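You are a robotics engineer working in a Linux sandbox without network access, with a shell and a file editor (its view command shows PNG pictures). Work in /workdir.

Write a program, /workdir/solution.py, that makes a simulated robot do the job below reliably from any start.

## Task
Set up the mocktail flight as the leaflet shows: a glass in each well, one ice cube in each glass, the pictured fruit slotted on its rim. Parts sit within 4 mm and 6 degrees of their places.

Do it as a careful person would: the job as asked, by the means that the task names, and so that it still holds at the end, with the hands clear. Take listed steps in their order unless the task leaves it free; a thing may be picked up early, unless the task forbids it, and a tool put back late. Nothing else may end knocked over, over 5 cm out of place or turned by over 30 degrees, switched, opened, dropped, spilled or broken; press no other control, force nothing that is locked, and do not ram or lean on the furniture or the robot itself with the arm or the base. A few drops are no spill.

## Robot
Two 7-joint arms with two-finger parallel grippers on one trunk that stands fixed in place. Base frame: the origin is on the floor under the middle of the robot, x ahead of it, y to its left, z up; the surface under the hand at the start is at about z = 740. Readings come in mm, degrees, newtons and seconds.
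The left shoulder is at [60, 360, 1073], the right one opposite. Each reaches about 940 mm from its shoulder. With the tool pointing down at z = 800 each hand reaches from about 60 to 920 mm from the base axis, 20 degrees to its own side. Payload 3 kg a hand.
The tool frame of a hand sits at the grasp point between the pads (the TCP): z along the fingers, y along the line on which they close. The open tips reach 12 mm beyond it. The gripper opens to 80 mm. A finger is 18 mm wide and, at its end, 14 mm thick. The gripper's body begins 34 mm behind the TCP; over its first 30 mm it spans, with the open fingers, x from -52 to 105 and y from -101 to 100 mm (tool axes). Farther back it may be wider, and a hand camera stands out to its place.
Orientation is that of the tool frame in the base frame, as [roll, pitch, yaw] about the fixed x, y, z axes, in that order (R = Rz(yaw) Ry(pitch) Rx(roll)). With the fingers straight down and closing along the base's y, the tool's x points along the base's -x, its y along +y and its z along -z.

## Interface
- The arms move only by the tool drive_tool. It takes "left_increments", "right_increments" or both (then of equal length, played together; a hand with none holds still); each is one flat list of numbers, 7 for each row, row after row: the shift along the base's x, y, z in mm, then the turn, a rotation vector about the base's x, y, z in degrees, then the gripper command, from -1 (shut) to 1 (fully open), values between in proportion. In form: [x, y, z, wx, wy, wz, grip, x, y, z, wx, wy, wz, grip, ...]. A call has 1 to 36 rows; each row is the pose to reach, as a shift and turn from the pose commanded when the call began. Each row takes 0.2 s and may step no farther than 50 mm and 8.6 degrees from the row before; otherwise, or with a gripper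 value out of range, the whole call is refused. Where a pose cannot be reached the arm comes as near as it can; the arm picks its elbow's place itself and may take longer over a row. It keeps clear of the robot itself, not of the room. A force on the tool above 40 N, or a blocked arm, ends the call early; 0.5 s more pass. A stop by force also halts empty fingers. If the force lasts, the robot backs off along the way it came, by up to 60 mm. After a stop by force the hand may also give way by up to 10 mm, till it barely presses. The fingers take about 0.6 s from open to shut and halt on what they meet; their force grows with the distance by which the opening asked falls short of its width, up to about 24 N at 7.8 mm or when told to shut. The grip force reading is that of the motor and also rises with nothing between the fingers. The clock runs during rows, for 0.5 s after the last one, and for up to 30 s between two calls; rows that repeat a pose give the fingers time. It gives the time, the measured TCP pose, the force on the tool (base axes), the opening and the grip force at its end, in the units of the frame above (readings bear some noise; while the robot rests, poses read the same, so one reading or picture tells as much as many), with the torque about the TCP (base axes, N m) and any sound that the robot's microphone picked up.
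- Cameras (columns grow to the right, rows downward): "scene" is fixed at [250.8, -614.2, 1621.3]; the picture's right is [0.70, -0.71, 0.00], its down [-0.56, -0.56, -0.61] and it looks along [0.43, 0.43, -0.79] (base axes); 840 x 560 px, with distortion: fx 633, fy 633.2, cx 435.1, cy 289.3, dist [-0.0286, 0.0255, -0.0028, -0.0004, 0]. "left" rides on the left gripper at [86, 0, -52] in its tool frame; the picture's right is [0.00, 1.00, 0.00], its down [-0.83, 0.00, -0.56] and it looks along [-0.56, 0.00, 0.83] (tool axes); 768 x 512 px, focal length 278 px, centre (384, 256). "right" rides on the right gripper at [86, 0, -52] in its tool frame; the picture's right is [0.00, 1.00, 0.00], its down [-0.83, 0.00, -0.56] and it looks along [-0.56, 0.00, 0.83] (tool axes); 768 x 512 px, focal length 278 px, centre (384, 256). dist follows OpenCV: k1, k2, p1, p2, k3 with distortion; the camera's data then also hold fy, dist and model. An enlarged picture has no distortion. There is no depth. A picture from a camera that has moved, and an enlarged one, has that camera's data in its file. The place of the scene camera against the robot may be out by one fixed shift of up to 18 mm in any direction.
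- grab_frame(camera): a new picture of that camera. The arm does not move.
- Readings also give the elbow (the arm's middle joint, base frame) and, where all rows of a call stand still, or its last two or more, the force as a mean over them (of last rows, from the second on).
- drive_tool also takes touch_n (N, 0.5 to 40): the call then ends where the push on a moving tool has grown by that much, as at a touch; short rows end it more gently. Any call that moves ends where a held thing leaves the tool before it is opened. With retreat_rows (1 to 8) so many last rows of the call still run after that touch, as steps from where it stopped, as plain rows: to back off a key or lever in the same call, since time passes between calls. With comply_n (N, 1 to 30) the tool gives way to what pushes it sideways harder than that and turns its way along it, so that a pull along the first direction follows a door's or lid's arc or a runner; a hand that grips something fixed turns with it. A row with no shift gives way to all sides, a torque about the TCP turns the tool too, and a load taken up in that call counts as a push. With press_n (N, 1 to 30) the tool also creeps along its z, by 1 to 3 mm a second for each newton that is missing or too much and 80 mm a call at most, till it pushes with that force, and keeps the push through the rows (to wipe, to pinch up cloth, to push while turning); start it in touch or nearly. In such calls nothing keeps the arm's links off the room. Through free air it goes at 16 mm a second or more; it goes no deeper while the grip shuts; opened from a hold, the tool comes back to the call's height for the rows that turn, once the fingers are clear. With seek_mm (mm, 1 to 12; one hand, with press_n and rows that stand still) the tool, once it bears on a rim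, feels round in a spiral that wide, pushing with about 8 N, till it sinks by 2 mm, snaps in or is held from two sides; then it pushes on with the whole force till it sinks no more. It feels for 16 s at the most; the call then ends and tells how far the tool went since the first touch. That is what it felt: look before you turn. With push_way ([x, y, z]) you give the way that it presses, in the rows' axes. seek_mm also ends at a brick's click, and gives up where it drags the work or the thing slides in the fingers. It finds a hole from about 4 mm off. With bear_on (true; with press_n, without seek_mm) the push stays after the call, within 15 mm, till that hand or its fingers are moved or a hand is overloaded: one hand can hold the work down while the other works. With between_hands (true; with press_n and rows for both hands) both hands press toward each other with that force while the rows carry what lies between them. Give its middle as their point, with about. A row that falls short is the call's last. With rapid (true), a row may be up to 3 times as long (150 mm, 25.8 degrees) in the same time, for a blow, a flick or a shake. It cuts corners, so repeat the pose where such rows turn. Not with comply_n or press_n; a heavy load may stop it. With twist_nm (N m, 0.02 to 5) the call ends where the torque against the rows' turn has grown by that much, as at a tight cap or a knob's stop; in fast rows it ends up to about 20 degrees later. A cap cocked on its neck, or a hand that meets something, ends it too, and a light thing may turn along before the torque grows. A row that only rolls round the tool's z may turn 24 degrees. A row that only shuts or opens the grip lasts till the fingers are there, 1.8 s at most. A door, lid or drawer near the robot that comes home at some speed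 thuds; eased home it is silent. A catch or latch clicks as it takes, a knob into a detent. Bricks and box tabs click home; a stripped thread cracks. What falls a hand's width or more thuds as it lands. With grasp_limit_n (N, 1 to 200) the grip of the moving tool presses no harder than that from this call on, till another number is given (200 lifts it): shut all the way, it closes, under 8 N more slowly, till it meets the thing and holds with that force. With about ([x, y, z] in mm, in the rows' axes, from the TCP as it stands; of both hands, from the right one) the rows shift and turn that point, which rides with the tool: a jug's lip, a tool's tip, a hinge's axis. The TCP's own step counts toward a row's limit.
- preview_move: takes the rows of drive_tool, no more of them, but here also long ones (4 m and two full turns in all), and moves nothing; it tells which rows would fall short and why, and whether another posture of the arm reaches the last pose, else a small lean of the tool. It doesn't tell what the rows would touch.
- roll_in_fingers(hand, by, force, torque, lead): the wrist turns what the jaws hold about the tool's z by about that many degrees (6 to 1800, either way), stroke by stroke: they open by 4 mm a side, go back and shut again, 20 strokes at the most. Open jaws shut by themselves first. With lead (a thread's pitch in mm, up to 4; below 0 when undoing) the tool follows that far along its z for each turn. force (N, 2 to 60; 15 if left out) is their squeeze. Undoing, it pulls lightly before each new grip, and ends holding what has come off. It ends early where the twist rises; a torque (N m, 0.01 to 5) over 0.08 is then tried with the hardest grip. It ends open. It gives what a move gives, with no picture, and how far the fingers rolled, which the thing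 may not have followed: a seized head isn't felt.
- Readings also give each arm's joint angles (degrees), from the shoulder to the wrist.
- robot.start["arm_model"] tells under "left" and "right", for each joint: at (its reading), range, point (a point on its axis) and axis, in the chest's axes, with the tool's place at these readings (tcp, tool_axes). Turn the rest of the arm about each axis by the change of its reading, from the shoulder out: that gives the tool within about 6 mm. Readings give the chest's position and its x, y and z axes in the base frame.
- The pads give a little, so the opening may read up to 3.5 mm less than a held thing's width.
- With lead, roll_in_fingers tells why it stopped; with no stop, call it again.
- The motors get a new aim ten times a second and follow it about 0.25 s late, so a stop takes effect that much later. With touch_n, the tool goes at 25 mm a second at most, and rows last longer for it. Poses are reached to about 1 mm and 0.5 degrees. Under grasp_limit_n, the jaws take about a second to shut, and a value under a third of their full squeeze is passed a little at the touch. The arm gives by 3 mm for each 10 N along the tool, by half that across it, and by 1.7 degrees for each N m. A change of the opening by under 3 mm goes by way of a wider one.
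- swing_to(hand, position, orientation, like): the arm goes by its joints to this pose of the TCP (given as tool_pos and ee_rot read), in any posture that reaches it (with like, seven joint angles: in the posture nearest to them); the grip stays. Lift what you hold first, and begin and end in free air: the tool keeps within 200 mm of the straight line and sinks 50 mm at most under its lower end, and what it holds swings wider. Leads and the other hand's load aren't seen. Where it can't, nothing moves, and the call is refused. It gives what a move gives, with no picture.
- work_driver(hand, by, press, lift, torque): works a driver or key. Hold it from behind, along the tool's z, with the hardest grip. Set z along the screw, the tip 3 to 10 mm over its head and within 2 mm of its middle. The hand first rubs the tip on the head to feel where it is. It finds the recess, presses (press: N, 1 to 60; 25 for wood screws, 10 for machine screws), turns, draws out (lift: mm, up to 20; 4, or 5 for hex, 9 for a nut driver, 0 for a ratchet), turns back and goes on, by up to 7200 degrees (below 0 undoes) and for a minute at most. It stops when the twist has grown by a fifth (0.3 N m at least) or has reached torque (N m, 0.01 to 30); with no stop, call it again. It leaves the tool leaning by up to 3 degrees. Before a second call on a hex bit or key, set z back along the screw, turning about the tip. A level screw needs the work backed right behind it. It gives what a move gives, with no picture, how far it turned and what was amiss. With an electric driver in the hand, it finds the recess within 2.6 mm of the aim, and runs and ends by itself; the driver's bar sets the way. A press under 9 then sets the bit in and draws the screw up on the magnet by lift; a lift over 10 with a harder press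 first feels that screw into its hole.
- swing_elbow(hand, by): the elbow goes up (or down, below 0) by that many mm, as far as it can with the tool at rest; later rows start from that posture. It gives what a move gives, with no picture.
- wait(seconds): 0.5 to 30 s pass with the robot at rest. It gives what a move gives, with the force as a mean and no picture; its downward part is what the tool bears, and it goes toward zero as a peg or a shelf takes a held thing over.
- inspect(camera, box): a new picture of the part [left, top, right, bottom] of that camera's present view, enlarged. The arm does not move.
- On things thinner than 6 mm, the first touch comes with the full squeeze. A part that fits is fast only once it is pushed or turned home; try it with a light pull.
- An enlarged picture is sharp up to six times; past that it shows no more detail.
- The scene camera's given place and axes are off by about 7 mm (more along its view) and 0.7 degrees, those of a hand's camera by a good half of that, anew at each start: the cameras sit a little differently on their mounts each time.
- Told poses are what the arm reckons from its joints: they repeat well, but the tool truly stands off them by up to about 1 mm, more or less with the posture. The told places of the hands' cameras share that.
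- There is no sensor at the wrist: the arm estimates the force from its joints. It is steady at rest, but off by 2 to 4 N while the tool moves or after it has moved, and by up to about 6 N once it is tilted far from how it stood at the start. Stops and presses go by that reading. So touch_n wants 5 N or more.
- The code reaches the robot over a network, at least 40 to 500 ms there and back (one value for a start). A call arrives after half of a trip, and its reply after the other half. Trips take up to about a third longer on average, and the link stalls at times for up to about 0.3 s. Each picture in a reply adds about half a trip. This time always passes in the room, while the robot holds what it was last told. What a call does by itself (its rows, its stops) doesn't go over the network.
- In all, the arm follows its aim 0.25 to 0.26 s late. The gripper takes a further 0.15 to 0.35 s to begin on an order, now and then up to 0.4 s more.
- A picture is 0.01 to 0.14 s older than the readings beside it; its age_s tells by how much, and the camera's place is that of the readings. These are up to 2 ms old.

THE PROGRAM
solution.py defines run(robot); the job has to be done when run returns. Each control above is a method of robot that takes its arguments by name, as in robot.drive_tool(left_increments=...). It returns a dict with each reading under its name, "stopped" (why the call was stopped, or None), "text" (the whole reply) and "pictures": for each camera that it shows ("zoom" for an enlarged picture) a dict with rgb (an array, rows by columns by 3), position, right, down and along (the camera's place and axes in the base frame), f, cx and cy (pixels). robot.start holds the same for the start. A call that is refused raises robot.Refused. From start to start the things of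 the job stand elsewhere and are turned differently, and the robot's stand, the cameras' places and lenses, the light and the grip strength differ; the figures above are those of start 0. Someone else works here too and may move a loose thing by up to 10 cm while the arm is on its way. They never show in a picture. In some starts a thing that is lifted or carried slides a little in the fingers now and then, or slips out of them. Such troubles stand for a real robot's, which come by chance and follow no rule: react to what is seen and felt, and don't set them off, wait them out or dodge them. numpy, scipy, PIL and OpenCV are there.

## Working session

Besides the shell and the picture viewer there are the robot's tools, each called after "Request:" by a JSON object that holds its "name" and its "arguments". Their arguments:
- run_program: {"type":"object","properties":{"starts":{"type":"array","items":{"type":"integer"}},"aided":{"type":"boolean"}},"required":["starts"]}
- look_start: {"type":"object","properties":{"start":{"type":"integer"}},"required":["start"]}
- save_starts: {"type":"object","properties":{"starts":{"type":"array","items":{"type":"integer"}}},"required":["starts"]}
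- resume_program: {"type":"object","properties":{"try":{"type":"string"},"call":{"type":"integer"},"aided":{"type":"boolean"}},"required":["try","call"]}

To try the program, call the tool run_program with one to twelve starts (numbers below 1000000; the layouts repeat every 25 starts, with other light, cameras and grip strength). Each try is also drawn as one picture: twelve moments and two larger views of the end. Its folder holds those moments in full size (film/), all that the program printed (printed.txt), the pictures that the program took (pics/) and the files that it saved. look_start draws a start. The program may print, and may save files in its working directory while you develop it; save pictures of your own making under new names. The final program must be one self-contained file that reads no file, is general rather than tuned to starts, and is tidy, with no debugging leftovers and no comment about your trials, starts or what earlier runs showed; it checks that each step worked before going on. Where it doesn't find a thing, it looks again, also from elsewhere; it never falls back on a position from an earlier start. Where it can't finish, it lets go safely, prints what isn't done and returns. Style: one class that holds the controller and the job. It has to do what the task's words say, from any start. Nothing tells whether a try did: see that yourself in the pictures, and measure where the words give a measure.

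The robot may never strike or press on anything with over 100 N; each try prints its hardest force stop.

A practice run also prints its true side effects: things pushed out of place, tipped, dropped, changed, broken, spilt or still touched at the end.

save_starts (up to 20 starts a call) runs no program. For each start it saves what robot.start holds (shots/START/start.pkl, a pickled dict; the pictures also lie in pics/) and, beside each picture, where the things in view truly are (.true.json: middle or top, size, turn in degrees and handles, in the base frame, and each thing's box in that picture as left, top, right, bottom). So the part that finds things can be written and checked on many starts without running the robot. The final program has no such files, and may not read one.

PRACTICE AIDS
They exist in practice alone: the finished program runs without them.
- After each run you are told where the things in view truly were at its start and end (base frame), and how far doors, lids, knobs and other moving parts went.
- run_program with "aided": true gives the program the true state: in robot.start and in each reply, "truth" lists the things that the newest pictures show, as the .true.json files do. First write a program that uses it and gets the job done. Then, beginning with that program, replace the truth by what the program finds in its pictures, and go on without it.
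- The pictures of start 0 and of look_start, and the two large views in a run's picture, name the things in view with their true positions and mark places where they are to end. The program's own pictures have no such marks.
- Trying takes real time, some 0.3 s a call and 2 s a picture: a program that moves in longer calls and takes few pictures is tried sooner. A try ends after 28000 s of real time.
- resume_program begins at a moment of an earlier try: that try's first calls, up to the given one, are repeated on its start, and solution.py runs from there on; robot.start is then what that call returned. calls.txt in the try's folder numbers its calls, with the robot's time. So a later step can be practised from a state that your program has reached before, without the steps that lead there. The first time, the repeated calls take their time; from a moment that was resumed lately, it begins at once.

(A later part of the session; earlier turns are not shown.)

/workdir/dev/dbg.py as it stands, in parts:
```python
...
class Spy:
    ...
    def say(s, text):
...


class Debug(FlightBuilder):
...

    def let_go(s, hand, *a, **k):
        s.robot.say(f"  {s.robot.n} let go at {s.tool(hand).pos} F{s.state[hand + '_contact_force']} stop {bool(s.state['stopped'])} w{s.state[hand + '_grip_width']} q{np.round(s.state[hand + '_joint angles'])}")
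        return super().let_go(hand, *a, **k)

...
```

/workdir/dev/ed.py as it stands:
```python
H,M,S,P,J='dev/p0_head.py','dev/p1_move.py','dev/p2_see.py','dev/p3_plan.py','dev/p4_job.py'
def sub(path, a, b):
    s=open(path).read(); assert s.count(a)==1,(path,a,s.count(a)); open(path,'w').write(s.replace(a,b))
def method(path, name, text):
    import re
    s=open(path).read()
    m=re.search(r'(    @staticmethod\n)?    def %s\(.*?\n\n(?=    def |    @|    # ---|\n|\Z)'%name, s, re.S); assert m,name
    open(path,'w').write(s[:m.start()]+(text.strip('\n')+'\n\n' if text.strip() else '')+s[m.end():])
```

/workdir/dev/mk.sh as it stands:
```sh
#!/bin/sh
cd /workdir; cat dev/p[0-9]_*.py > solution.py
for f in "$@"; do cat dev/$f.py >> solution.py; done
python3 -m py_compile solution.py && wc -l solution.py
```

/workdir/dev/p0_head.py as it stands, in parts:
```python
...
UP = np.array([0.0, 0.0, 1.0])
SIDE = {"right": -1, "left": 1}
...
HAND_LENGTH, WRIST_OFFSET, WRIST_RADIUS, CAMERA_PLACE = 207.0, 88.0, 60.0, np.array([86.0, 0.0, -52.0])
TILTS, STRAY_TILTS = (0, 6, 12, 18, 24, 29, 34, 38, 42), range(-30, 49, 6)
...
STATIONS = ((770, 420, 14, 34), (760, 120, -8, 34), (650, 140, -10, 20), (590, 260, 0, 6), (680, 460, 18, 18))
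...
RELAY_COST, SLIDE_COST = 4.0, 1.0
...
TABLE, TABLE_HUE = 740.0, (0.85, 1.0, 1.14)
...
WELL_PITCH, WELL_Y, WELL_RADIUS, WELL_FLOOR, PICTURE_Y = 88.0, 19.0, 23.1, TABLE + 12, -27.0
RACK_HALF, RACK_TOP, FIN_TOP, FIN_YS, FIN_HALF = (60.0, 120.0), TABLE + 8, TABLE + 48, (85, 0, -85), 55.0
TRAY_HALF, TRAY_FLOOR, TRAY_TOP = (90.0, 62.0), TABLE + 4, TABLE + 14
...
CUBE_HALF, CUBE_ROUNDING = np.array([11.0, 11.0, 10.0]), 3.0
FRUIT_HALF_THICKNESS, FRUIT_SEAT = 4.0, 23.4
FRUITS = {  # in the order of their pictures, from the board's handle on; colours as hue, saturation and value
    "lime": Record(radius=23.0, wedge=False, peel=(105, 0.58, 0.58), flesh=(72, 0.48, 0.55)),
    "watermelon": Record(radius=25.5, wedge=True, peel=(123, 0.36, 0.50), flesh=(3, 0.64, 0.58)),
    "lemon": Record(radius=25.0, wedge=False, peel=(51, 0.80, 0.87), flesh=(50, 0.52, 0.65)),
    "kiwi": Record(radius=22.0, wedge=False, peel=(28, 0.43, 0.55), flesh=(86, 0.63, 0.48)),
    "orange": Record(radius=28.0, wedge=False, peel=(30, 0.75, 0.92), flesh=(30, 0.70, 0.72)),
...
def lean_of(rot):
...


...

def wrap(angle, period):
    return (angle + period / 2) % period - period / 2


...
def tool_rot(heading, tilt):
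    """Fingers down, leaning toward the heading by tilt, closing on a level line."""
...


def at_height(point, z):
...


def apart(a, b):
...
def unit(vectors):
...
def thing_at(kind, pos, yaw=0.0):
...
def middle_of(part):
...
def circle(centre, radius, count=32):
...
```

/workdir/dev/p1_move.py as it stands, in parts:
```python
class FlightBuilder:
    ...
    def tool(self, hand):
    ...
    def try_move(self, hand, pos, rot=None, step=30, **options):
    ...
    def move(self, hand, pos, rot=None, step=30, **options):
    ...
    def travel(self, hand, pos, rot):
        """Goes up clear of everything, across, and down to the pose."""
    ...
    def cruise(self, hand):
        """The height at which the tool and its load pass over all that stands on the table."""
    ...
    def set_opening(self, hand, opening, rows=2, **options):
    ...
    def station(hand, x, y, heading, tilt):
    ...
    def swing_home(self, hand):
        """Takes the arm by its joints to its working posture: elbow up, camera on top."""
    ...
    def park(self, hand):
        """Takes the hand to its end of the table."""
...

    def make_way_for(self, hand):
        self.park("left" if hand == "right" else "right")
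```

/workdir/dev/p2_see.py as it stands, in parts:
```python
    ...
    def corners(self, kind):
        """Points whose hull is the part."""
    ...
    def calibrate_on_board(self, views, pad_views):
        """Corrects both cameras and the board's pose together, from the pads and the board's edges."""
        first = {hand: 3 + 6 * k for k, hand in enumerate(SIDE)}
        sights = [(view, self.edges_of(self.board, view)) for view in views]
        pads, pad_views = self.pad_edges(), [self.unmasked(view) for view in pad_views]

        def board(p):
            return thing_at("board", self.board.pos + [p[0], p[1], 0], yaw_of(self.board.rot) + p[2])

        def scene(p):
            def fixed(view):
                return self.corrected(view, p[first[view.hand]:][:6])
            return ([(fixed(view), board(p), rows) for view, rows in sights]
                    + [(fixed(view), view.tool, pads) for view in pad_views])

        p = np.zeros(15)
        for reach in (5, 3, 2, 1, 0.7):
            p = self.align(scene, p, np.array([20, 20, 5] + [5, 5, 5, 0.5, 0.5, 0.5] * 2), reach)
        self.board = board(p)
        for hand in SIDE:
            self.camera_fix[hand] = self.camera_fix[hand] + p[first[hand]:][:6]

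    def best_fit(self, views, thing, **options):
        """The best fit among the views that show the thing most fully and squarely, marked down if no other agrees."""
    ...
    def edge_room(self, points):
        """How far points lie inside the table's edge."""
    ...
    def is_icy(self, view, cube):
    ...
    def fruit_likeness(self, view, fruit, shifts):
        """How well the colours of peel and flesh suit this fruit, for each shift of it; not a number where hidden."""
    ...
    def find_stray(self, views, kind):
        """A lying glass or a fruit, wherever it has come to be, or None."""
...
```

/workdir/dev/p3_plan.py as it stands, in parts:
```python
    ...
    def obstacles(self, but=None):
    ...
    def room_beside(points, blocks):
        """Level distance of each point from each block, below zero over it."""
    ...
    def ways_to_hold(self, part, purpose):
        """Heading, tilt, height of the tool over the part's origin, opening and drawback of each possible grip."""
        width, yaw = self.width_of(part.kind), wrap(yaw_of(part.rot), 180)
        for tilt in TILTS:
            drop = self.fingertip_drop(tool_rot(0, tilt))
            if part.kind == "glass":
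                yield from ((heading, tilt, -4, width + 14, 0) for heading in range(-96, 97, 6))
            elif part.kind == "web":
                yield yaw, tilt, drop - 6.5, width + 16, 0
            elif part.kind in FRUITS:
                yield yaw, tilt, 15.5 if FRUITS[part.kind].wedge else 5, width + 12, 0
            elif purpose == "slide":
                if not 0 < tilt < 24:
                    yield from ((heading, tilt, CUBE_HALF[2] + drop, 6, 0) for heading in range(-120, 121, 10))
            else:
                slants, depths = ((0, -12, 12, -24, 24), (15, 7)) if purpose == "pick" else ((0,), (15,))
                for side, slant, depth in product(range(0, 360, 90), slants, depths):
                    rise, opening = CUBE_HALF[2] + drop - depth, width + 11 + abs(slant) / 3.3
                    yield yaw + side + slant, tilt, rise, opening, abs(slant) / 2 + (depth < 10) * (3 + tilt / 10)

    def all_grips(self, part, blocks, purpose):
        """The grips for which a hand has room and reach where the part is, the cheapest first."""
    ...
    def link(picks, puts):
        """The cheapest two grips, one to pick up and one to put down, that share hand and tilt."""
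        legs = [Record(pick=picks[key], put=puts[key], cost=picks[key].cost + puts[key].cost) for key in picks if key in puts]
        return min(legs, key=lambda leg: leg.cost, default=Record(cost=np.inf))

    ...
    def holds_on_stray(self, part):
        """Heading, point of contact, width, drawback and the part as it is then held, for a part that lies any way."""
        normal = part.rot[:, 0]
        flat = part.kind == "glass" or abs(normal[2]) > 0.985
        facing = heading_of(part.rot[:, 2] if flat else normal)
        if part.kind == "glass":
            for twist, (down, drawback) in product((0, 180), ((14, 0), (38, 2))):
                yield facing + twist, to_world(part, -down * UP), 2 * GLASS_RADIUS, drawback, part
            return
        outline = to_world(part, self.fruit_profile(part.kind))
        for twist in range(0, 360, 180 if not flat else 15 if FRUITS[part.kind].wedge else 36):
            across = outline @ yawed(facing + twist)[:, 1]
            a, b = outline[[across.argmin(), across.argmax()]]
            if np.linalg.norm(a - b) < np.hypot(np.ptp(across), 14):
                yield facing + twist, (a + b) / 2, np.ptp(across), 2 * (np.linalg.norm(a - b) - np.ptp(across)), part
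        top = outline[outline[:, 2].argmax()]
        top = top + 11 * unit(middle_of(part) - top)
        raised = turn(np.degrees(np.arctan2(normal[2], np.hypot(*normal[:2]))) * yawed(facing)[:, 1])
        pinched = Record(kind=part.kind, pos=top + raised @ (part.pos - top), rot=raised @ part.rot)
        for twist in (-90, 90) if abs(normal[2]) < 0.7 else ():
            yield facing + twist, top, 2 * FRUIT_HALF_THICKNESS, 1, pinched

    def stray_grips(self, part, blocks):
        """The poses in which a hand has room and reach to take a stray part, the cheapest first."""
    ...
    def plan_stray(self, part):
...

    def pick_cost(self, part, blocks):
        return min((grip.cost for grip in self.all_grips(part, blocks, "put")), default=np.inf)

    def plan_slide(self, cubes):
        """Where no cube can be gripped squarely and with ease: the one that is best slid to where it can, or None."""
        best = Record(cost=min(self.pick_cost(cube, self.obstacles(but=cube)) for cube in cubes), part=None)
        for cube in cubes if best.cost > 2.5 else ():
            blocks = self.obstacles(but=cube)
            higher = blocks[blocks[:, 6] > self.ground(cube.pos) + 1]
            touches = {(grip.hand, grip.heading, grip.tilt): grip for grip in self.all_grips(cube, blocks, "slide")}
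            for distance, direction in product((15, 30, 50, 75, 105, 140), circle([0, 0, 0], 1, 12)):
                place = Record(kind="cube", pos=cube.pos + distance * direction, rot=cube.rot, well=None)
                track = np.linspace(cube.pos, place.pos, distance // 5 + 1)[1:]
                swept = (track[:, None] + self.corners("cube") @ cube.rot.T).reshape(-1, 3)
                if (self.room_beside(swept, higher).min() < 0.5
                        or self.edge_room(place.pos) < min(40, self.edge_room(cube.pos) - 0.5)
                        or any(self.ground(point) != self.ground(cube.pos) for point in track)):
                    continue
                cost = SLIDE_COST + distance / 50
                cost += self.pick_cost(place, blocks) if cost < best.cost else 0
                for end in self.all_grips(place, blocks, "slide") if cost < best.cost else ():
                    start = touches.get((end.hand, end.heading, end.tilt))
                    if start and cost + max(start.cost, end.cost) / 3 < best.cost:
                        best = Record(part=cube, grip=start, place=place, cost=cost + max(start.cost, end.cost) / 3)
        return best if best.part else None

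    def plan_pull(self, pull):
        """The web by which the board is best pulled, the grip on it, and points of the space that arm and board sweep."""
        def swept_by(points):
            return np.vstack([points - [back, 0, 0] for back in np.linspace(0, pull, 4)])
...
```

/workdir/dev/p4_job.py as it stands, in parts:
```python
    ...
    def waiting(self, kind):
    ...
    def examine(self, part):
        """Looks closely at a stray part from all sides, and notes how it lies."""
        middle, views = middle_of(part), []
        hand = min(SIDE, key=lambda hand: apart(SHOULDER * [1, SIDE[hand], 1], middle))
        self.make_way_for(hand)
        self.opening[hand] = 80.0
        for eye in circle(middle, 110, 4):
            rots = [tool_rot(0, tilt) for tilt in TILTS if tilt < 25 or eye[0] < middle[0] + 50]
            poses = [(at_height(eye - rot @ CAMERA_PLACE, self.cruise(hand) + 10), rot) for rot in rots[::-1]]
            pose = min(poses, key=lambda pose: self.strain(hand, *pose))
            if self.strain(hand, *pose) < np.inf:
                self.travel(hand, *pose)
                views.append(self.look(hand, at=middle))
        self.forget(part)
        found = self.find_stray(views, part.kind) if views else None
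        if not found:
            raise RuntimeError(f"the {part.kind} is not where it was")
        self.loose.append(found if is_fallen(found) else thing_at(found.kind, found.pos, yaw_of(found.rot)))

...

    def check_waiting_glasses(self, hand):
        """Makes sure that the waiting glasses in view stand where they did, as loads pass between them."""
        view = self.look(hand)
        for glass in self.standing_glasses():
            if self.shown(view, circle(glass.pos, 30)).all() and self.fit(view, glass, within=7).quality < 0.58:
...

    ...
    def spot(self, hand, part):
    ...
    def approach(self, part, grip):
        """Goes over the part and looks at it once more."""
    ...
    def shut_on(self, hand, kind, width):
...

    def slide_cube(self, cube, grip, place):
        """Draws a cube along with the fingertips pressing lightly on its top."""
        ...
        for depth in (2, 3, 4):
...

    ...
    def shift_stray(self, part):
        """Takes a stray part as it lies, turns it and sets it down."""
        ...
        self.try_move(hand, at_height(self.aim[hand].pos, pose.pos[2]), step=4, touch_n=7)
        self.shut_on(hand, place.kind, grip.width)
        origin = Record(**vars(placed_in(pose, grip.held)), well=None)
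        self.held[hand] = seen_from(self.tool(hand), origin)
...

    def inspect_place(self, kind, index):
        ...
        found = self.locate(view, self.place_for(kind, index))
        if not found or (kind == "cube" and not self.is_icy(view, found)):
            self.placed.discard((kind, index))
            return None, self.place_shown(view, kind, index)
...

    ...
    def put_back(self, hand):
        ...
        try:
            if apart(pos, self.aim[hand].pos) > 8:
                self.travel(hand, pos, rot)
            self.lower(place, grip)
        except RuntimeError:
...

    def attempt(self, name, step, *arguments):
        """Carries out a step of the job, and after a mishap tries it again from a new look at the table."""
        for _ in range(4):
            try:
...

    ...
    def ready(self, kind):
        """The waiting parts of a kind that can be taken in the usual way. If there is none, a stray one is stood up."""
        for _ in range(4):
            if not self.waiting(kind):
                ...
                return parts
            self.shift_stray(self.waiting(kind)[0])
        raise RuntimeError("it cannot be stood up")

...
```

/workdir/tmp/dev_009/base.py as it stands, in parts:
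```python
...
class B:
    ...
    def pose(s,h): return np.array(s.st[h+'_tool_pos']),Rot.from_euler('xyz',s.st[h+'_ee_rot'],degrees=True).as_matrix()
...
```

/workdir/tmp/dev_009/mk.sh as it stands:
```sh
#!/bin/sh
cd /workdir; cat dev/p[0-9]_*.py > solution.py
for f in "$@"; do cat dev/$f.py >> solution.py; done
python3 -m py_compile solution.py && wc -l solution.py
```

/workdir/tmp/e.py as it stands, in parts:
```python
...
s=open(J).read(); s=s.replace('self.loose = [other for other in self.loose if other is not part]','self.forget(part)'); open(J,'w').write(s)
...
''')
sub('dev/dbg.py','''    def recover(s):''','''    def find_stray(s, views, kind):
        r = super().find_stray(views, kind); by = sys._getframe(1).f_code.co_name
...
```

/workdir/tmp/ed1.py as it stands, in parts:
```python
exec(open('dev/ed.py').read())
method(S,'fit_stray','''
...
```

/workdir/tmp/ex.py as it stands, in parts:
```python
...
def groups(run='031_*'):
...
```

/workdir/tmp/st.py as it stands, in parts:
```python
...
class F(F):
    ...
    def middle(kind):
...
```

```bash
cd /workdir; cat > tmp/ed2.py <<'E'
exec(open('dev/ed.py').read())
sub(H,"(60.0, 120.0), TABLE + 8,","(60.0, 120.0), TABLE + 12,")
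sub(H,'''def wrap(angle, period):''','''def is_flat(part):
    return part.kind in FRUITS and abs(part.rot[2, 0]) > 0.985


def wrap(angle, period):''')
sub(M,'''    def make_way_for(self, hand):
        self.park("left" if hand == "right" else "right")
''','''    def unwind(self, hand):
        """Brings the arm back to its working posture if its shoulder has tipped back or its wrist is about to flip."""
        joints = self.state[hand + "_joint angles"]
        if joints[1] < 0 or abs(joints[4]) > 95:
            pos, rot = self.station(hand, *STATIONS[-1])
            self.try_move(hand, at_height(self.aim[hand].pos, pos[2] + 40), step=18)
            self.try_move(hand, pos + 40 * UP, rot)
            self.swing_home(hand)

    def make_way_for(self, hand):
        other = "left" if hand == "right" else "right"
        self.unwind(other)
        self.park(other)
        self.unwind(hand)
''')
sub(J,'''        for eye in circle(middle, 110, 4):
            rots = [tool_rot(0, tilt) for tilt in TILTS if tilt < 25 or eye[0] < middle[0] + 50]
            poses = [(at_height(eye - rot @ CAMERA_PLACE, self.cruise(hand) + 10), rot) for rot in rots[::-1]]
''','''        for eye, best_tilt in zip(circle(middle, 110, 4), (12, 18, 29, 18)):
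            rots = [tool_rot(0, tilt) for tilt in sorted(TILTS, key=lambda tilt: abs(tilt - best_tilt))[:6]]
            poses = [(at_height(eye - rot @ CAMERA_PLACE, self.cruise(hand) + 20), rot) for rot in rots]
''')
sub(J,'''        for hand in SIDE:
            if self.state[hand + "_joint angles"][1] < 0:
                self.swing_home(hand)
''','''            self.unwind(hand)
''')
sub(J,'''        try:
            if apart(pos, self.aim[hand].pos) > 8:
''','''        try:
            self.unwind(hand)
            if apart(pos, self.aim[hand].pos) > 8:
''')
sub(J,'''        if not found or (kind == "cube" and not self.is_icy(view, found)):
''','''        if not (found and self.is_real(view, found)):
''')
sub(J,'''    def check_waiting_glasses(self, hand):''','''    def is_real(self, view, part):
        """Tells a part at a well from the edges and reflections of the glass, by its colour."""
        if part.kind in FRUITS:
            peel = self.fruit_likeness(view, part, np.zeros((1, 3)))[0][0]
            return part.quality + 0.3 * np.nan_to_num(peel, nan=0.4) > 1.02
        return part.kind == "glass" or self.is_icy(view, part)

    def check_waiting_glasses(self, hand):''')
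sub(J,'''        self.shut_on(hand, place.kind, grip.width)
''','''        if self.tool(hand).pos[2] > pose.pos[2] + 1:
            self.move(hand, at_height(self.aim[hand].pos, self.tool(hand).pos[2] + 0.8), step=2)
        self.shut_on(hand, place.kind, grip.width)
''')
method(J,'slide_cube','''
    def slide(self, part, grip, shift):
        """Draws a part along with the fingertips pressing lightly on its top."""
        hand, touch = grip.hand, self.touch_point(part, shift).pos + grip.rise * UP
        self.set_opening(hand, grip.opening, rows=4)
        self.move(hand, touch + 5 * UP, step=5)
        unloaded = self.state[hand + "_contact_force"][2]
        for depth in (2, 3, 4) if part.kind == "cube" else np.arange(0, 4, 0.5):
            self.move(hand, touch - depth * UP, step=2)
            if self.state[hand + "_contact_force"][2] > unloaded + (3.5 if part.kind == "cube" else 2.5):
                break
        self.move(hand, at_height(touch + shift, self.aim[hand].pos[2]), step=3)
        self.move(hand, self.aim[hand].pos + 8 * UP, step=3)

    def slide_cube(self, cube, grip, place):
        found = self.approach(cube, grip)
        self.slide(found, grip, place.pos - found.pos)
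        self.opening[grip.hand] = 60.0
        self.move(grip.hand, place.pos + 60 * UP, step=8)
        vars(cube).update(vars(self.spot(grip.hand, place)))

    def slide_fruit(self, fruit, grip, place):
        hand, shift = grip.hand, place.pos - fruit.pos
        self.make_way_for(hand)
        self.opening[hand] = grip.opening
        self.travel(hand, self.touch_point(fruit, shift).pos + 45 * UP, tool_rot(grip.heading, grip.tilt))
        self.slide(fruit, grip, shift)
        fruit.pos = place.pos
''')
sub(J,'''            self.shift_stray(self.waiting(kind)[0])
        raise''','''            stray = self.waiting(kind)[0]
            if is_flat(stray) and (slide := self.plan_slide([stray])):
                self.slide_fruit(stray, slide.grip, slide.place)
            else:
                self.shift_stray(stray)
        raise''')
sub(J,'''stood up."""
        for _ in range(4):''','''stood up."""
        for _ in range(5):''')
sub(J,'''at the table."""
        for _ in range(4):''','''at the table."""
        for _ in range(5):''')
sub(P,'''            if part.kind == "glass":
                yield from ((heading, tilt, -4''','''            if purpose == "slide":
                if not 0 < tilt < 24:
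                    yield from ((heading, tilt, drop, 6, 0) for heading in range(-120, 121, 10))
            elif part.kind == "glass":
                yield from ((heading, tilt, -4''')
sub(P,'''            elif purpose == "slide":
                if not 0 < tilt < 24:
                    yield from ((heading, tilt, CUBE_HALF[2] + drop, 6, 0) for heading in range(-120, 121, 10))
''','')
sub(P,'flat = part.kind == "glass" or abs(normal[2]) > 0.985','flat = part.kind == "glass" or is_flat(part)')
method(P,'pick_cost','''
    def pick_cost(self, part, blocks):
        if is_flat(part):
            return min((grip.cost / 3 for grip in self.stray_grips(part, blocks)), default=np.inf)
        return min((grip.cost for grip in self.all_grips(part, blocks, "put")), default=np.inf)

    def touch_point(self, part, shift):
        """Where the fingertips press to slide a part: on the middle of a cube, on the leading side of a flat fruit."""
        if part.kind == "cube":
            return thing_at("cube", at_height(part.pos, self.ground(part.pos) + 2 * abs(part.rot[2]) @ CUBE_HALF))
        return thing_at(part.kind, middle_of(part) + 11 * unit(shift) + FRUIT_HALF_THICKNESS * UP)

    def can_slide(self, part, shift, blocks):
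        ground = self.ground(part.pos)
        track = np.linspace(part.pos, part.pos + shift, round(np.linalg.norm(shift) / 5) + 1)
        swept = track[:, None] + self.corners(part.kind) @ part.rot.T
        room = self.room_beside(swept.reshape(-1, 3), blocks[blocks[:, 6] > ground + 1]).reshape(len(track), -1).min(1)
        return (room[1:].min() > (0.5 if part.kind == "cube" else min(0.5, room[0]))
                and self.edge_room(track[-1]) > min(40, self.edge_room(part.pos) - 0.5)
                and all(self.ground(point) == ground for point in track))

    def touch_to_slide(self, part, shift, blocks):
        """The best way to press on a part for which the hand has room at both ends of a shift."""
        point = self.touch_point(part, shift)
        starts, ends = ({(grip.hand, grip.heading, grip.tilt): grip
                         for grip in self.all_grips(thing_at(part.kind, pos), blocks, "slide")}
                        for pos in (point.pos, point.pos + shift))
        return self.link(starts, ends)
''')
method(P,'plan_slide','''
    def plan_slide(self, parts):
        """Where no part can be gripped squarely and with ease: the one that is best slid to where it can, or None."""
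        best = Record(cost=min(self.pick_cost(part, self.obstacles(but=part)) for part in parts), part=None)
        for part in parts if best.cost > 2.5 else ():
            blocks = self.obstacles(but=part)
            for distance, direction in product((15, 30, 50, 75, 105, 140), circle([0, 0, 0], 1, 12)):
                shift, cost = distance * direction, SLIDE_COST + distance / 50
                if cost < best.cost and self.can_slide(part, shift, blocks):
                    place = Record(kind=part.kind, pos=part.pos + shift, rot=part.rot, well=None)
                    cost += self.pick_cost(place, blocks)
                    touch = self.touch_to_slide(part, shift, blocks) if cost < best.cost else best
                    if cost + touch.cost / 5 < best.cost:
                        best = Record(part=part, grip=touch.pick, place=place, cost=cost + touch.cost / 5)
        return best if best.part else None
''')
sub(P,'''"""The cheapest two grips, one to pick up and one to put down, that share hand and tilt."""''','''"""The cheapest two grips, one to begin and one to end with, that are filed under the same key."""''')
E
python3 tmp/ed2.py; sh dev/mk.sh; cat > tmp/ex3.py <<'E'
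exec(open('tmp/ex.py').read())
for f,V,k,t in groups('031_start16'):
    if V[-1].n in (491,960,1038):
        f.rack.pos[2]=RACK_TOP
        r=f.find_stray(V,k); f.loose.append(r); t0=time.time(); s=f.plan_slide([r])
        print(V[-1].n,k,f.pick_cost(r,f.obstacles(but=r)),s and (s.place.pos-r.pos,s.grip,s.cost),time.time()-t0)
        if s: r.pos=s.place.pos
        m=f.plan_stray(r); print(m.grip.hand,m.grip.tilt,m.grip.pose.pos,m.cost,lean_of(m.place.rot),time.time()-t0)
E
OMP_NUM_THREADS=1 python3 tmp/ex3.py; cat dev/ev.py | head -30
```

```text
1959 solution.py
491 watermelon inf (array([-30.,   0.,   0.]), namespace(hand='left', heading=10, tilt=29, rise=np.float64(14.858723067889784), opening=6, cost=np.float64(0.301655431245509)), np.float64(2.5678392400050503)) 9.759449243545532
left 24 [785.   98.  775.6] 6.832477837513041 90.53110284816967 33.379459619522095
960 kiwi 1.0633857121376076 None 1.4499869346618652
right 18 [ 686.4 -151.7  767.2] 6.8948053314621465 87.02887371392265 14.747610330581665
1038 pineapple 0.6142035829121539 None 1.739579200744629
right 30 [ 800.1 -294.1  755.9] 4.6523035194731355 30.811588810799975 2.658001661300659
exec(open('dev/lg.py').read())
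part=int(sys.argv[1]); O=[]; k=[0]
def sel(r): k[0]+=1; return k[0]%2==part and (len(sys.argv)<3 or eval(sys.argv[2]))
for r,f,V in rounds(sel):
    t=time.time(); V=[f.balanced(v) for v in V]; f.rack=f.tray=f.leaflet=None
    b=f.find_board(V); f.note_parts(V)
    G=[f.well(i) for kk,i in f.placed if kk=='glass']
    O.append(dict(run=r['run'],n=r['n'],t=time.time()-t,board=b,rack=f.rack,tray=f.tray,leaflet=f.leaflet,table=f.table,loose=f.loose,wanted={x:f.wanted(x) for x in KINDS},cands=[c for c in f.cands if all(apart(c.pos,g)>30 for g in G)]))
pickle.dump(O,open(f'tmp/ev{part}.pkl','wb'))
```

```bash
cd /workdir; cat > tmp/ed3.py <<'E'
exec(open('dev/ed.py').read())
sub(P,'''                if cost < best.cost and self.can_slide(part, shift, blocks):
                    place = Record(kind=part.kind, pos=part.pos + shift, rot=part.rot, well=None)
                    cost += self.pick_cost(place, blocks)
                    touch = self.touch_to_slide(part, shift, blocks) if cost < best.cost else best
                    if''','''                if cost >= best.cost or not self.can_slide(part, shift, blocks):
                    continue
                place = Record(kind=part.kind, pos=part.pos + shift, rot=part.rot, well=None)
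                cost += self.pick_cost(place, blocks)
                if cost < best.cost:
                    touch = self.touch_to_slide(part, shift, blocks)
                    if''')
E
python3 tmp/ed3.py; sed -i 's/for c in f.cands if/for c in f.waiting("cube") if/' dev/ev.py; export OMP_NUM_THREADS=1; time (timeout 560 python3 dev/ev.py 0 "k[0]%4<2" & timeout 560 python3 dev/ev.py 1 "k[0]%4<2"; wait); python3 dev/evs.py | cut -c1-200
```

```text
100 time 20.7922806429863
012_start26 | 23 | glass-1
012_start26 | 63 | cubeq [ 544. -261.]0.97 [1056.  117.]0.78 n6
012_start26 | 346 | cubeq [ 543. -261.]0.98 [ 505. -458.]0.83 n1
012_start26 | 395 | watermelon-1
012_start26 | 415 | watermelon-1
012_start26 | 435 | watermelon-1
012_start27 | 23 | cubeq [ 528. -302.]0.93 [567. 238.]0.80 n6 | orangeq0.61
012_start27 | 116 | cubeq [ 529. -301.]0.90 [673. -83.]0.73 n6
016_start52 | 27 | cubeq [ 582. -489.]1.00 [678. -27.]0.83 n6
012_start28 | 23 | cubeq [635.  69.]1.00 [1058.  200.]0.81 n6
012_start29 | 23 | tray off 14 q0.84 | cubeq [ 558. -192.]1.00 [ 707. -278.]0.83 n6
012_start29 | 133 | tray off 14 q0.88
016_start54 | 27 | tray off 14 q0.93
016_start54 | 48 | tray off 14 q0.90
016_start54 | 285 | cubeq [ 559. -191.]1.00 [ 707. -279.]0.79 n3
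016_start54 | 307 | leaflet off 34 q0.00
016_start54 | 362 | leaflet off 28 q0.00
012_start30 | 23 | cube-1 | cubeq [ 703. -172.]0.74 [ 547. -352.]0.72 n6
012_start30 | 133 | cube-1 | cubeq [ 547. -352.]0.77 [612. -99.]0.70 n6
016_start55 | 27 | table [ 462. -740.  642.] [ 512. -740.  642.]
016_start55 | 280 | cubeq [ 951. -394.]1.00 [901. 163.]0.88 n1
016_start55 | 304 | table [ 488. -742.  642.] [ 512. -740.  642.]
012_start33 | 23 | cube-2 | cubeq [ 539. -463.]0.77 [ 660. -381.]0.74 n6
012_start33 | 131 | rack off 5 q0.64 | cubeq [ 524. -307.]0.91 [668. 605.]0.82 n6
016_start59 | 56 | cube-1 | cubeq [ 866. -518.]0.78 [ 686. -308.]0.72 n6
016_start59 | 234 | cubeq [ 711. -261.]0.93 [ 687. -306.]0.76 n5
016_start59 | 256 | cubeq [ 711. -262.]0.92 [ 598. -161.]0.71 n5
016_start59 | 349 | cubeq [ 711. -262.]0.92 [ 690. -226.]0.76 n4
016_start59 | 653 | kiwi-1
016_start59 | 675 | kiwi-1
012_start35 | 64 | cubeq [666.  58.]1.00 [1041. -133.]0.79 n6
016_start60 | 160 | cubeq [ 593. -105.]1.00 [1041. -136.]0.82 n6
016_start60 | 370 | cubeq [ 594. -107.]0.99 [733.  12.]0.79 n6
012_start37 | 23 | cubeq [ 545. -254.]1.00 [ 606. -168.]0.79 n6
012_start37 | 214 | cubeq [ 894. -420.]1.00 [ 708. -382.]0.80 n4
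016_start62 | 27 | cubeq [ 546. -255.]1.00 [530. 288.]0.79 n6
016_start62 | 242 | cubeq [ 894. -421.]1.00 [ 708. -369.]0.83 n3
016_start63 | 27 | cubeq [563.  -2.]1.00 [ 723. -280.]0.79 n6
016_start63 | 72 | cubeq [563.  -2.]1.00 [701. -76.]0.88 n6
016_start63 | 140 | cubeq [562.  -2.]1.00 [1005.  155.]0.86 n6
016_start63 | 256 | cubeq [563.  -3.]1.00 [ 716. -216.]0.80 n6
real	9m20.025s
user	17m48.621s
sys	0m6.079s
```

```bash
cd /workdir; cat >> tmp/ed4.py <<'E'
exec(open('dev/ed.py').read())
sub('dev/dbg.py','''    def let_go(s''','''    def slide_fruit(s, cube, grip, place):
        s.robot.say(f"{s.robot.n} STRAY SLIDE {cube.pos.round()} to {place.pos.round()} {grip.hand} h{grip.heading} t{grip.tilt} c{grip.cost:.1f}")
        return super().slide_fruit(cube, grip, place)

    def swing_home(s, hand):
        if s.robot.n > 3: s.robot.say(f"{s.robot.n} SWING {hand} {s.aim[hand].pos.round()} q{np.round(s.state[hand + '_joint angles'])}")
        return super().swing_home(hand)

    def let_go(s''')
E
python3 tmp/ed4.py; sh dev/mk.sh dbg x3
```

```text
2115 solution.py
```

Request:
{"name": "run_program", "arguments": {"starts": [16,8,3], "aided": true}}

```text
start 16: the program ran to its end; ended at 2888 s after 1141 calls; force stops 0; side effects: none; picture: runs/032_start16/film.png
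truly, at the start (base frame, mm): flight board middle [842.0, 47.0, 750.0], turned -82.0 degrees; tasting glass middle [571.0, 502.0, 777.0], turned 122.0 degrees; small ice cube middle [542.0, -271.0, 750.0], turned 162.0 degrees; lime wheel middle [671.0, -105.0, 785.0], turned -90.0 degrees; tasting glass middle [677.0, 108.0, 777.0], turned -133.0 degrees; small ice cube middle [781.0, -365.0, 750.0], turned 123.0 degrees; watermelon wedge middle [599.0, -105.0, 782.0], turned -90.0 degrees; tasting glass middle [590.0, 267.0, 777.0], turned -27.0 degrees; small ice cube middle [891.0, -394.0, 750.0], turned 177.0 degrees; lemon wheel middle [671.0, -275.0, 785.0], turned -90.0 degrees; tasting glass middle [577.0, 102.0, 777.0], turned -8.0 degrees; small ice cube middle [683.0, -445.0, 754.0], turned -70.0 degrees; kiwi slice middle [599.0, -190.0, 785.0], turned -90.0 degrees; tasting glass middle [804.0, 458.0, 777.0], turned 125.0 degrees; small ice cube middle [559.0, -539.0, 750.0], turned -105.0 degrees; orange wheel middle [599.0, -275.0, 785.0], turned -90.0 degrees
truly, at the end (base frame, mm): flight board middle [842.0, 47.0, 750.0], turned -82.0 degrees; tasting glass middle [847.0, 143.0, 789.0], turned 89.0 degrees; small ice cube middle [542.0, -271.0, 750.0], turned 162.0 degrees; lime wheel middle [838.0, 208.0, 824.0], turned -82.0 degrees; tasting glass middle [885.0, -119.0, 789.0], turned -133.0 degrees; small ice cube middle [781.0, -365.0, 750.0], turned 123.0 degrees; watermelon wedge middle [852.0, 119.0, 821.0], turned 99.0 degrees; tasting glass middle [834.0, 231.0, 789.0], turned 159.0 degrees; small ice cube middle [891.0, -394.0, 750.0], turned 177.0 degrees; lemon wheel middle [641.0, 335.0, 765.0], turned -85.0 degrees; tasting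 glass middle [896.0, -206.0, 789.0], turned -20.0 degrees; small ice cube middle [683.0, -445.0, 754.0], turned -70.0 degrees; kiwi slice middle [598.0, -190.0, 785.0], turned -95.0 degrees; tasting glass middle [859.0, 57.0, 789.0], turned 109.0 degrees; orange wheel middle [728.0, -219.0, 744.0], turned -80.0 degrees; tasting glass middle [873.0, -32.0, 789.0], turned 156.0 degrees
glass 4: dropped
glass 2: dropped
watermelon 2: dropped
lime 1: dropped
lemon 3: dropped
lemon 3: no hand has room and reach for the stray lemon
lemon 3: no hand has room and reach for the stray lemon
lemon 3: the fingers missed the lemon
lemon 3: no hand has room and reach for the stray lemon
kiwi 4: no hand has room and reach for the stray kiwi
kiwi 4: no hand has room and reach for the stray kiwi
kiwi 4: no hand has room and reach for the stray kiwi
kiwi 4: no hand has room and reach for the stray kiwi
kiwi 4: no hand has room and reach for the stray kiwi
orange 5: dropped
orange 5: no hand has room and reach for the stray orange
orange 5: no hand has room and reach for the stray orange
orange 5: no hand has room and reach for the stray orange
orange 5: no hand has room and reach for the stray orange
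pineapple 6: dropped
pineapple 6: the right hand did not get there (out of reach)
missing [('lemon', 2), ('kiwi', 3), ('orange', 4)]

start 8: the program ran to its end; ended at 2764 s after 1135 calls; force stops 0; side effects: none; picture: runs/032_start8/film.png
truly, at the start (base frame, mm): flight board middle [841.0, -23.0, 750.0], turned 101.0 degrees; tasting glass middle [663.0, 32.0, 777.0], turned -113.0 degrees; small ice cube middle [540.0, -462.0, 750.0], turned 20.0 degrees; lime wheel middle [660.0, -188.0, 785.0], turned -94.0 degrees; tasting glass middle [560.0, 181.0, 777.0], turned 177.0 degrees; small ice cube middle [796.0, -414.0, 750.0], turned -143.0 degrees; watermelon wedge middle [589.0, -183.0, 782.0], turned -94.0 degrees; tasting glass middle [665.0, 273.0, 777.0], turned 10.0 degrees; small ice cube middle [679.0, -544.0, 754.0], turned 53.0 degrees; lemon wheel middle [649.0, -357.0, 785.0], turned -94.0 degrees; tasting glass middle [601.0, -67.0, 777.0], turned 96.0 degrees; small ice cube middle [778.0, -502.0, 750.0], turned -42.0 degrees; kiwi slice middle [583.0, -268.0, 785.0], turned -94.0 degrees; tasting glass middle [663.0, 136.0, 777.0], turned 155.0 degrees; small ice cube middle [523.0, -308.0, 750.0], turned 92.0 degrees; orange wheel middle [578.0, -353.0, 785.0], turned -94.0 degrees
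truly, at the end (base frame, mm): flight board middle [841.0, -23.0, 750.0], turned 101.0 degrees; tasting glass middle [857.0, -206.0, 789.0], turned -137.0 degrees; small ice cube middle [540.0, -462.0, 750.0], turned 20.0 degrees; tasting glass middle [772.0, 226.0, 789.0], turned 166.0 degrees; small ice cube middle [796.0, -414.0, 750.0], turned -143.0 degrees; small ice cube middle [679.0, -544.0, 754.0], turned 53.0 degrees; small ice cube middle [778.0, -502.0, 750.0], turned -42.0 degrees; kiwi slice middle [537.0, -270.0, 750.0], turned -28.0 degrees; small ice cube middle [523.0, -308.0, 750.0], turned 92.0 degrees; orange wheel middle [784.0, 165.0, 824.0], turned -80.0 degrees; tasting glass middle [788.0, 141.0, 789.0], turned -152.0 degrees; small ice cube middle [861.0, -372.0, 750.0], turned 148.0 degrees; pineapple wedge middle [768.0, 250.0, 821.0], turned -78.0 degrees; ice plate middle [650.0, -505.0, 746.0], turned 0.0 degrees; garnish holder middle [619.0, -270.0, 764.0], turned -94.0 degrees
glass 3: dropped
glass 5: dropped
watermelon 2: dropped
lemon 3: dropped
lime 1: dropped
lime 1: it cannot be stood up
orange 5: dropped
kiwi 4: dropped
kiwi 4: no hand has room and reach for the stray kiwi
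kiwi 4: no hand has room and reach for the stray kiwi
kiwi 4: no hand has room and reach for the stray kiwi
kiwi 4: no hand has room and reach for the stray kiwi
pineapple 6: dropped
missing [('kiwi', 3)]

start 3: the program ran to its end; ended at 3785 s after 1471 calls; force stops 0; side effects: none; picture: runs/032_start3/film.png
truly, at the start (base frame, mm): flight board middle [870.0, 144.0, 750.0], turned -83.0 degrees; tasting glass middle [721.0, 409.0, 777.0], turned -91.0 degrees; small ice cube middle [636.0, 70.0, 750.0], turned -92.0 degrees; lime wheel middle [721.0, -5.0, 785.0], turned -90.0 degrees; tasting glass middle [636.0, 403.0, 777.0], turned -72.0 degrees; small ice cube middle [587.0, -373.0, 750.0], turned 19.0 degrees; watermelon wedge middle [649.0, -5.0, 782.0], turned -90.0 degrees; tasting glass middle [614.0, 138.0, 777.0], turned -8.0 degrees; small ice cube middle [593.0, -160.0, 750.0], turned -11.0 degrees; lemon wheel middle [721.0, -175.0, 785.0], turned -90.0 degrees; tasting glass middle [701.0, 314.0, 777.0], turned -18.0 degrees; small ice cube middle [803.0, -234.0, 750.0], turned 66.0 degrees; kiwi slice middle [649.0, -90.0, 785.0], turned -90.0 degrees; tasting glass middle [709.0, 102.0, 777.0], turned 43.0 degrees; small ice cube middle [912.0, -258.0, 750.0], turned -11.0 degrees; orange wheel middle [649.0, -175.0, 785.0], turned -90.0 degrees
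truly, at the end (base frame, mm): flight board middle [841.0, 144.0, 750.0], turned -81.0 degrees; tasting glass middle [858.0, 155.0, 789.0], turned -109.0 degrees; small ice cube middle [636.0, 70.0, 750.0], turned -92.0 degrees; lime wheel middle [721.0, -5.0, 785.0], turned -90.0 degrees; small ice cube middle [587.0, -373.0, 750.0], turned 19.0 degrees; watermelon wedge middle [849.0, 218.0, 821.0], turned -81.0 degrees; tasting glass middle [886.0, -21.0, 789.0], turned -14.0 degrees; small ice cube middle [593.0, -160.0, 750.0], turned -11.0 degrees; lemon wheel middle [864.0, 132.0, 824.0], turned 99.0 degrees; tasting glass middle [845.0, 241.0, 789.0], turned 30.0 degrees; small ice cube middle [803.0, -234.0, 750.0], turned 66.0 degrees; kiwi slice middle [787.0, -33.0, 744.0], turned 34.0 degrees; tasting glass middle [899.0, -107.0, 789.0], turned 49.0 degrees; small ice cube middle [912.0, -258.0, 750.0], turned -11.0 degrees; orange wheel middle [891.0, -45.0, 824.0], turned -81.0 degrees; tasting glass middle [872.0, 67.0, 789.0], turned 104.0 degrees
glass 4: dropped
glass 2: dropped
glass 1: none is to be seen
glass 1: none is to be seen
glass 1: none is to be seen
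glass 1: none is to be seen
glass 1: none is to be seen
watermelon 2: dropped
lemon 3: dropped
orange 5: dropped
kiwi 4: dropped
kiwi 4: no hand has room and reach for the stray kiwi
kiwi 4: no hand has room and reach for the stray kiwi
kiwi 4: no hand has room and reach for the stray kiwi
kiwi 4: no hand has room and reach for the stray kiwi
pineapple 6: dropped
pineapple 6: no hand has room and reach for it
pineapple 6: no hand has room and reach for it
pineapple 6: no hand has room and reach for it
pineapple 6: no hand has room and reach for it
missing [('glass', 0), ('lime', 0), ('kiwi', 3), ('pineapple', 5)]
```

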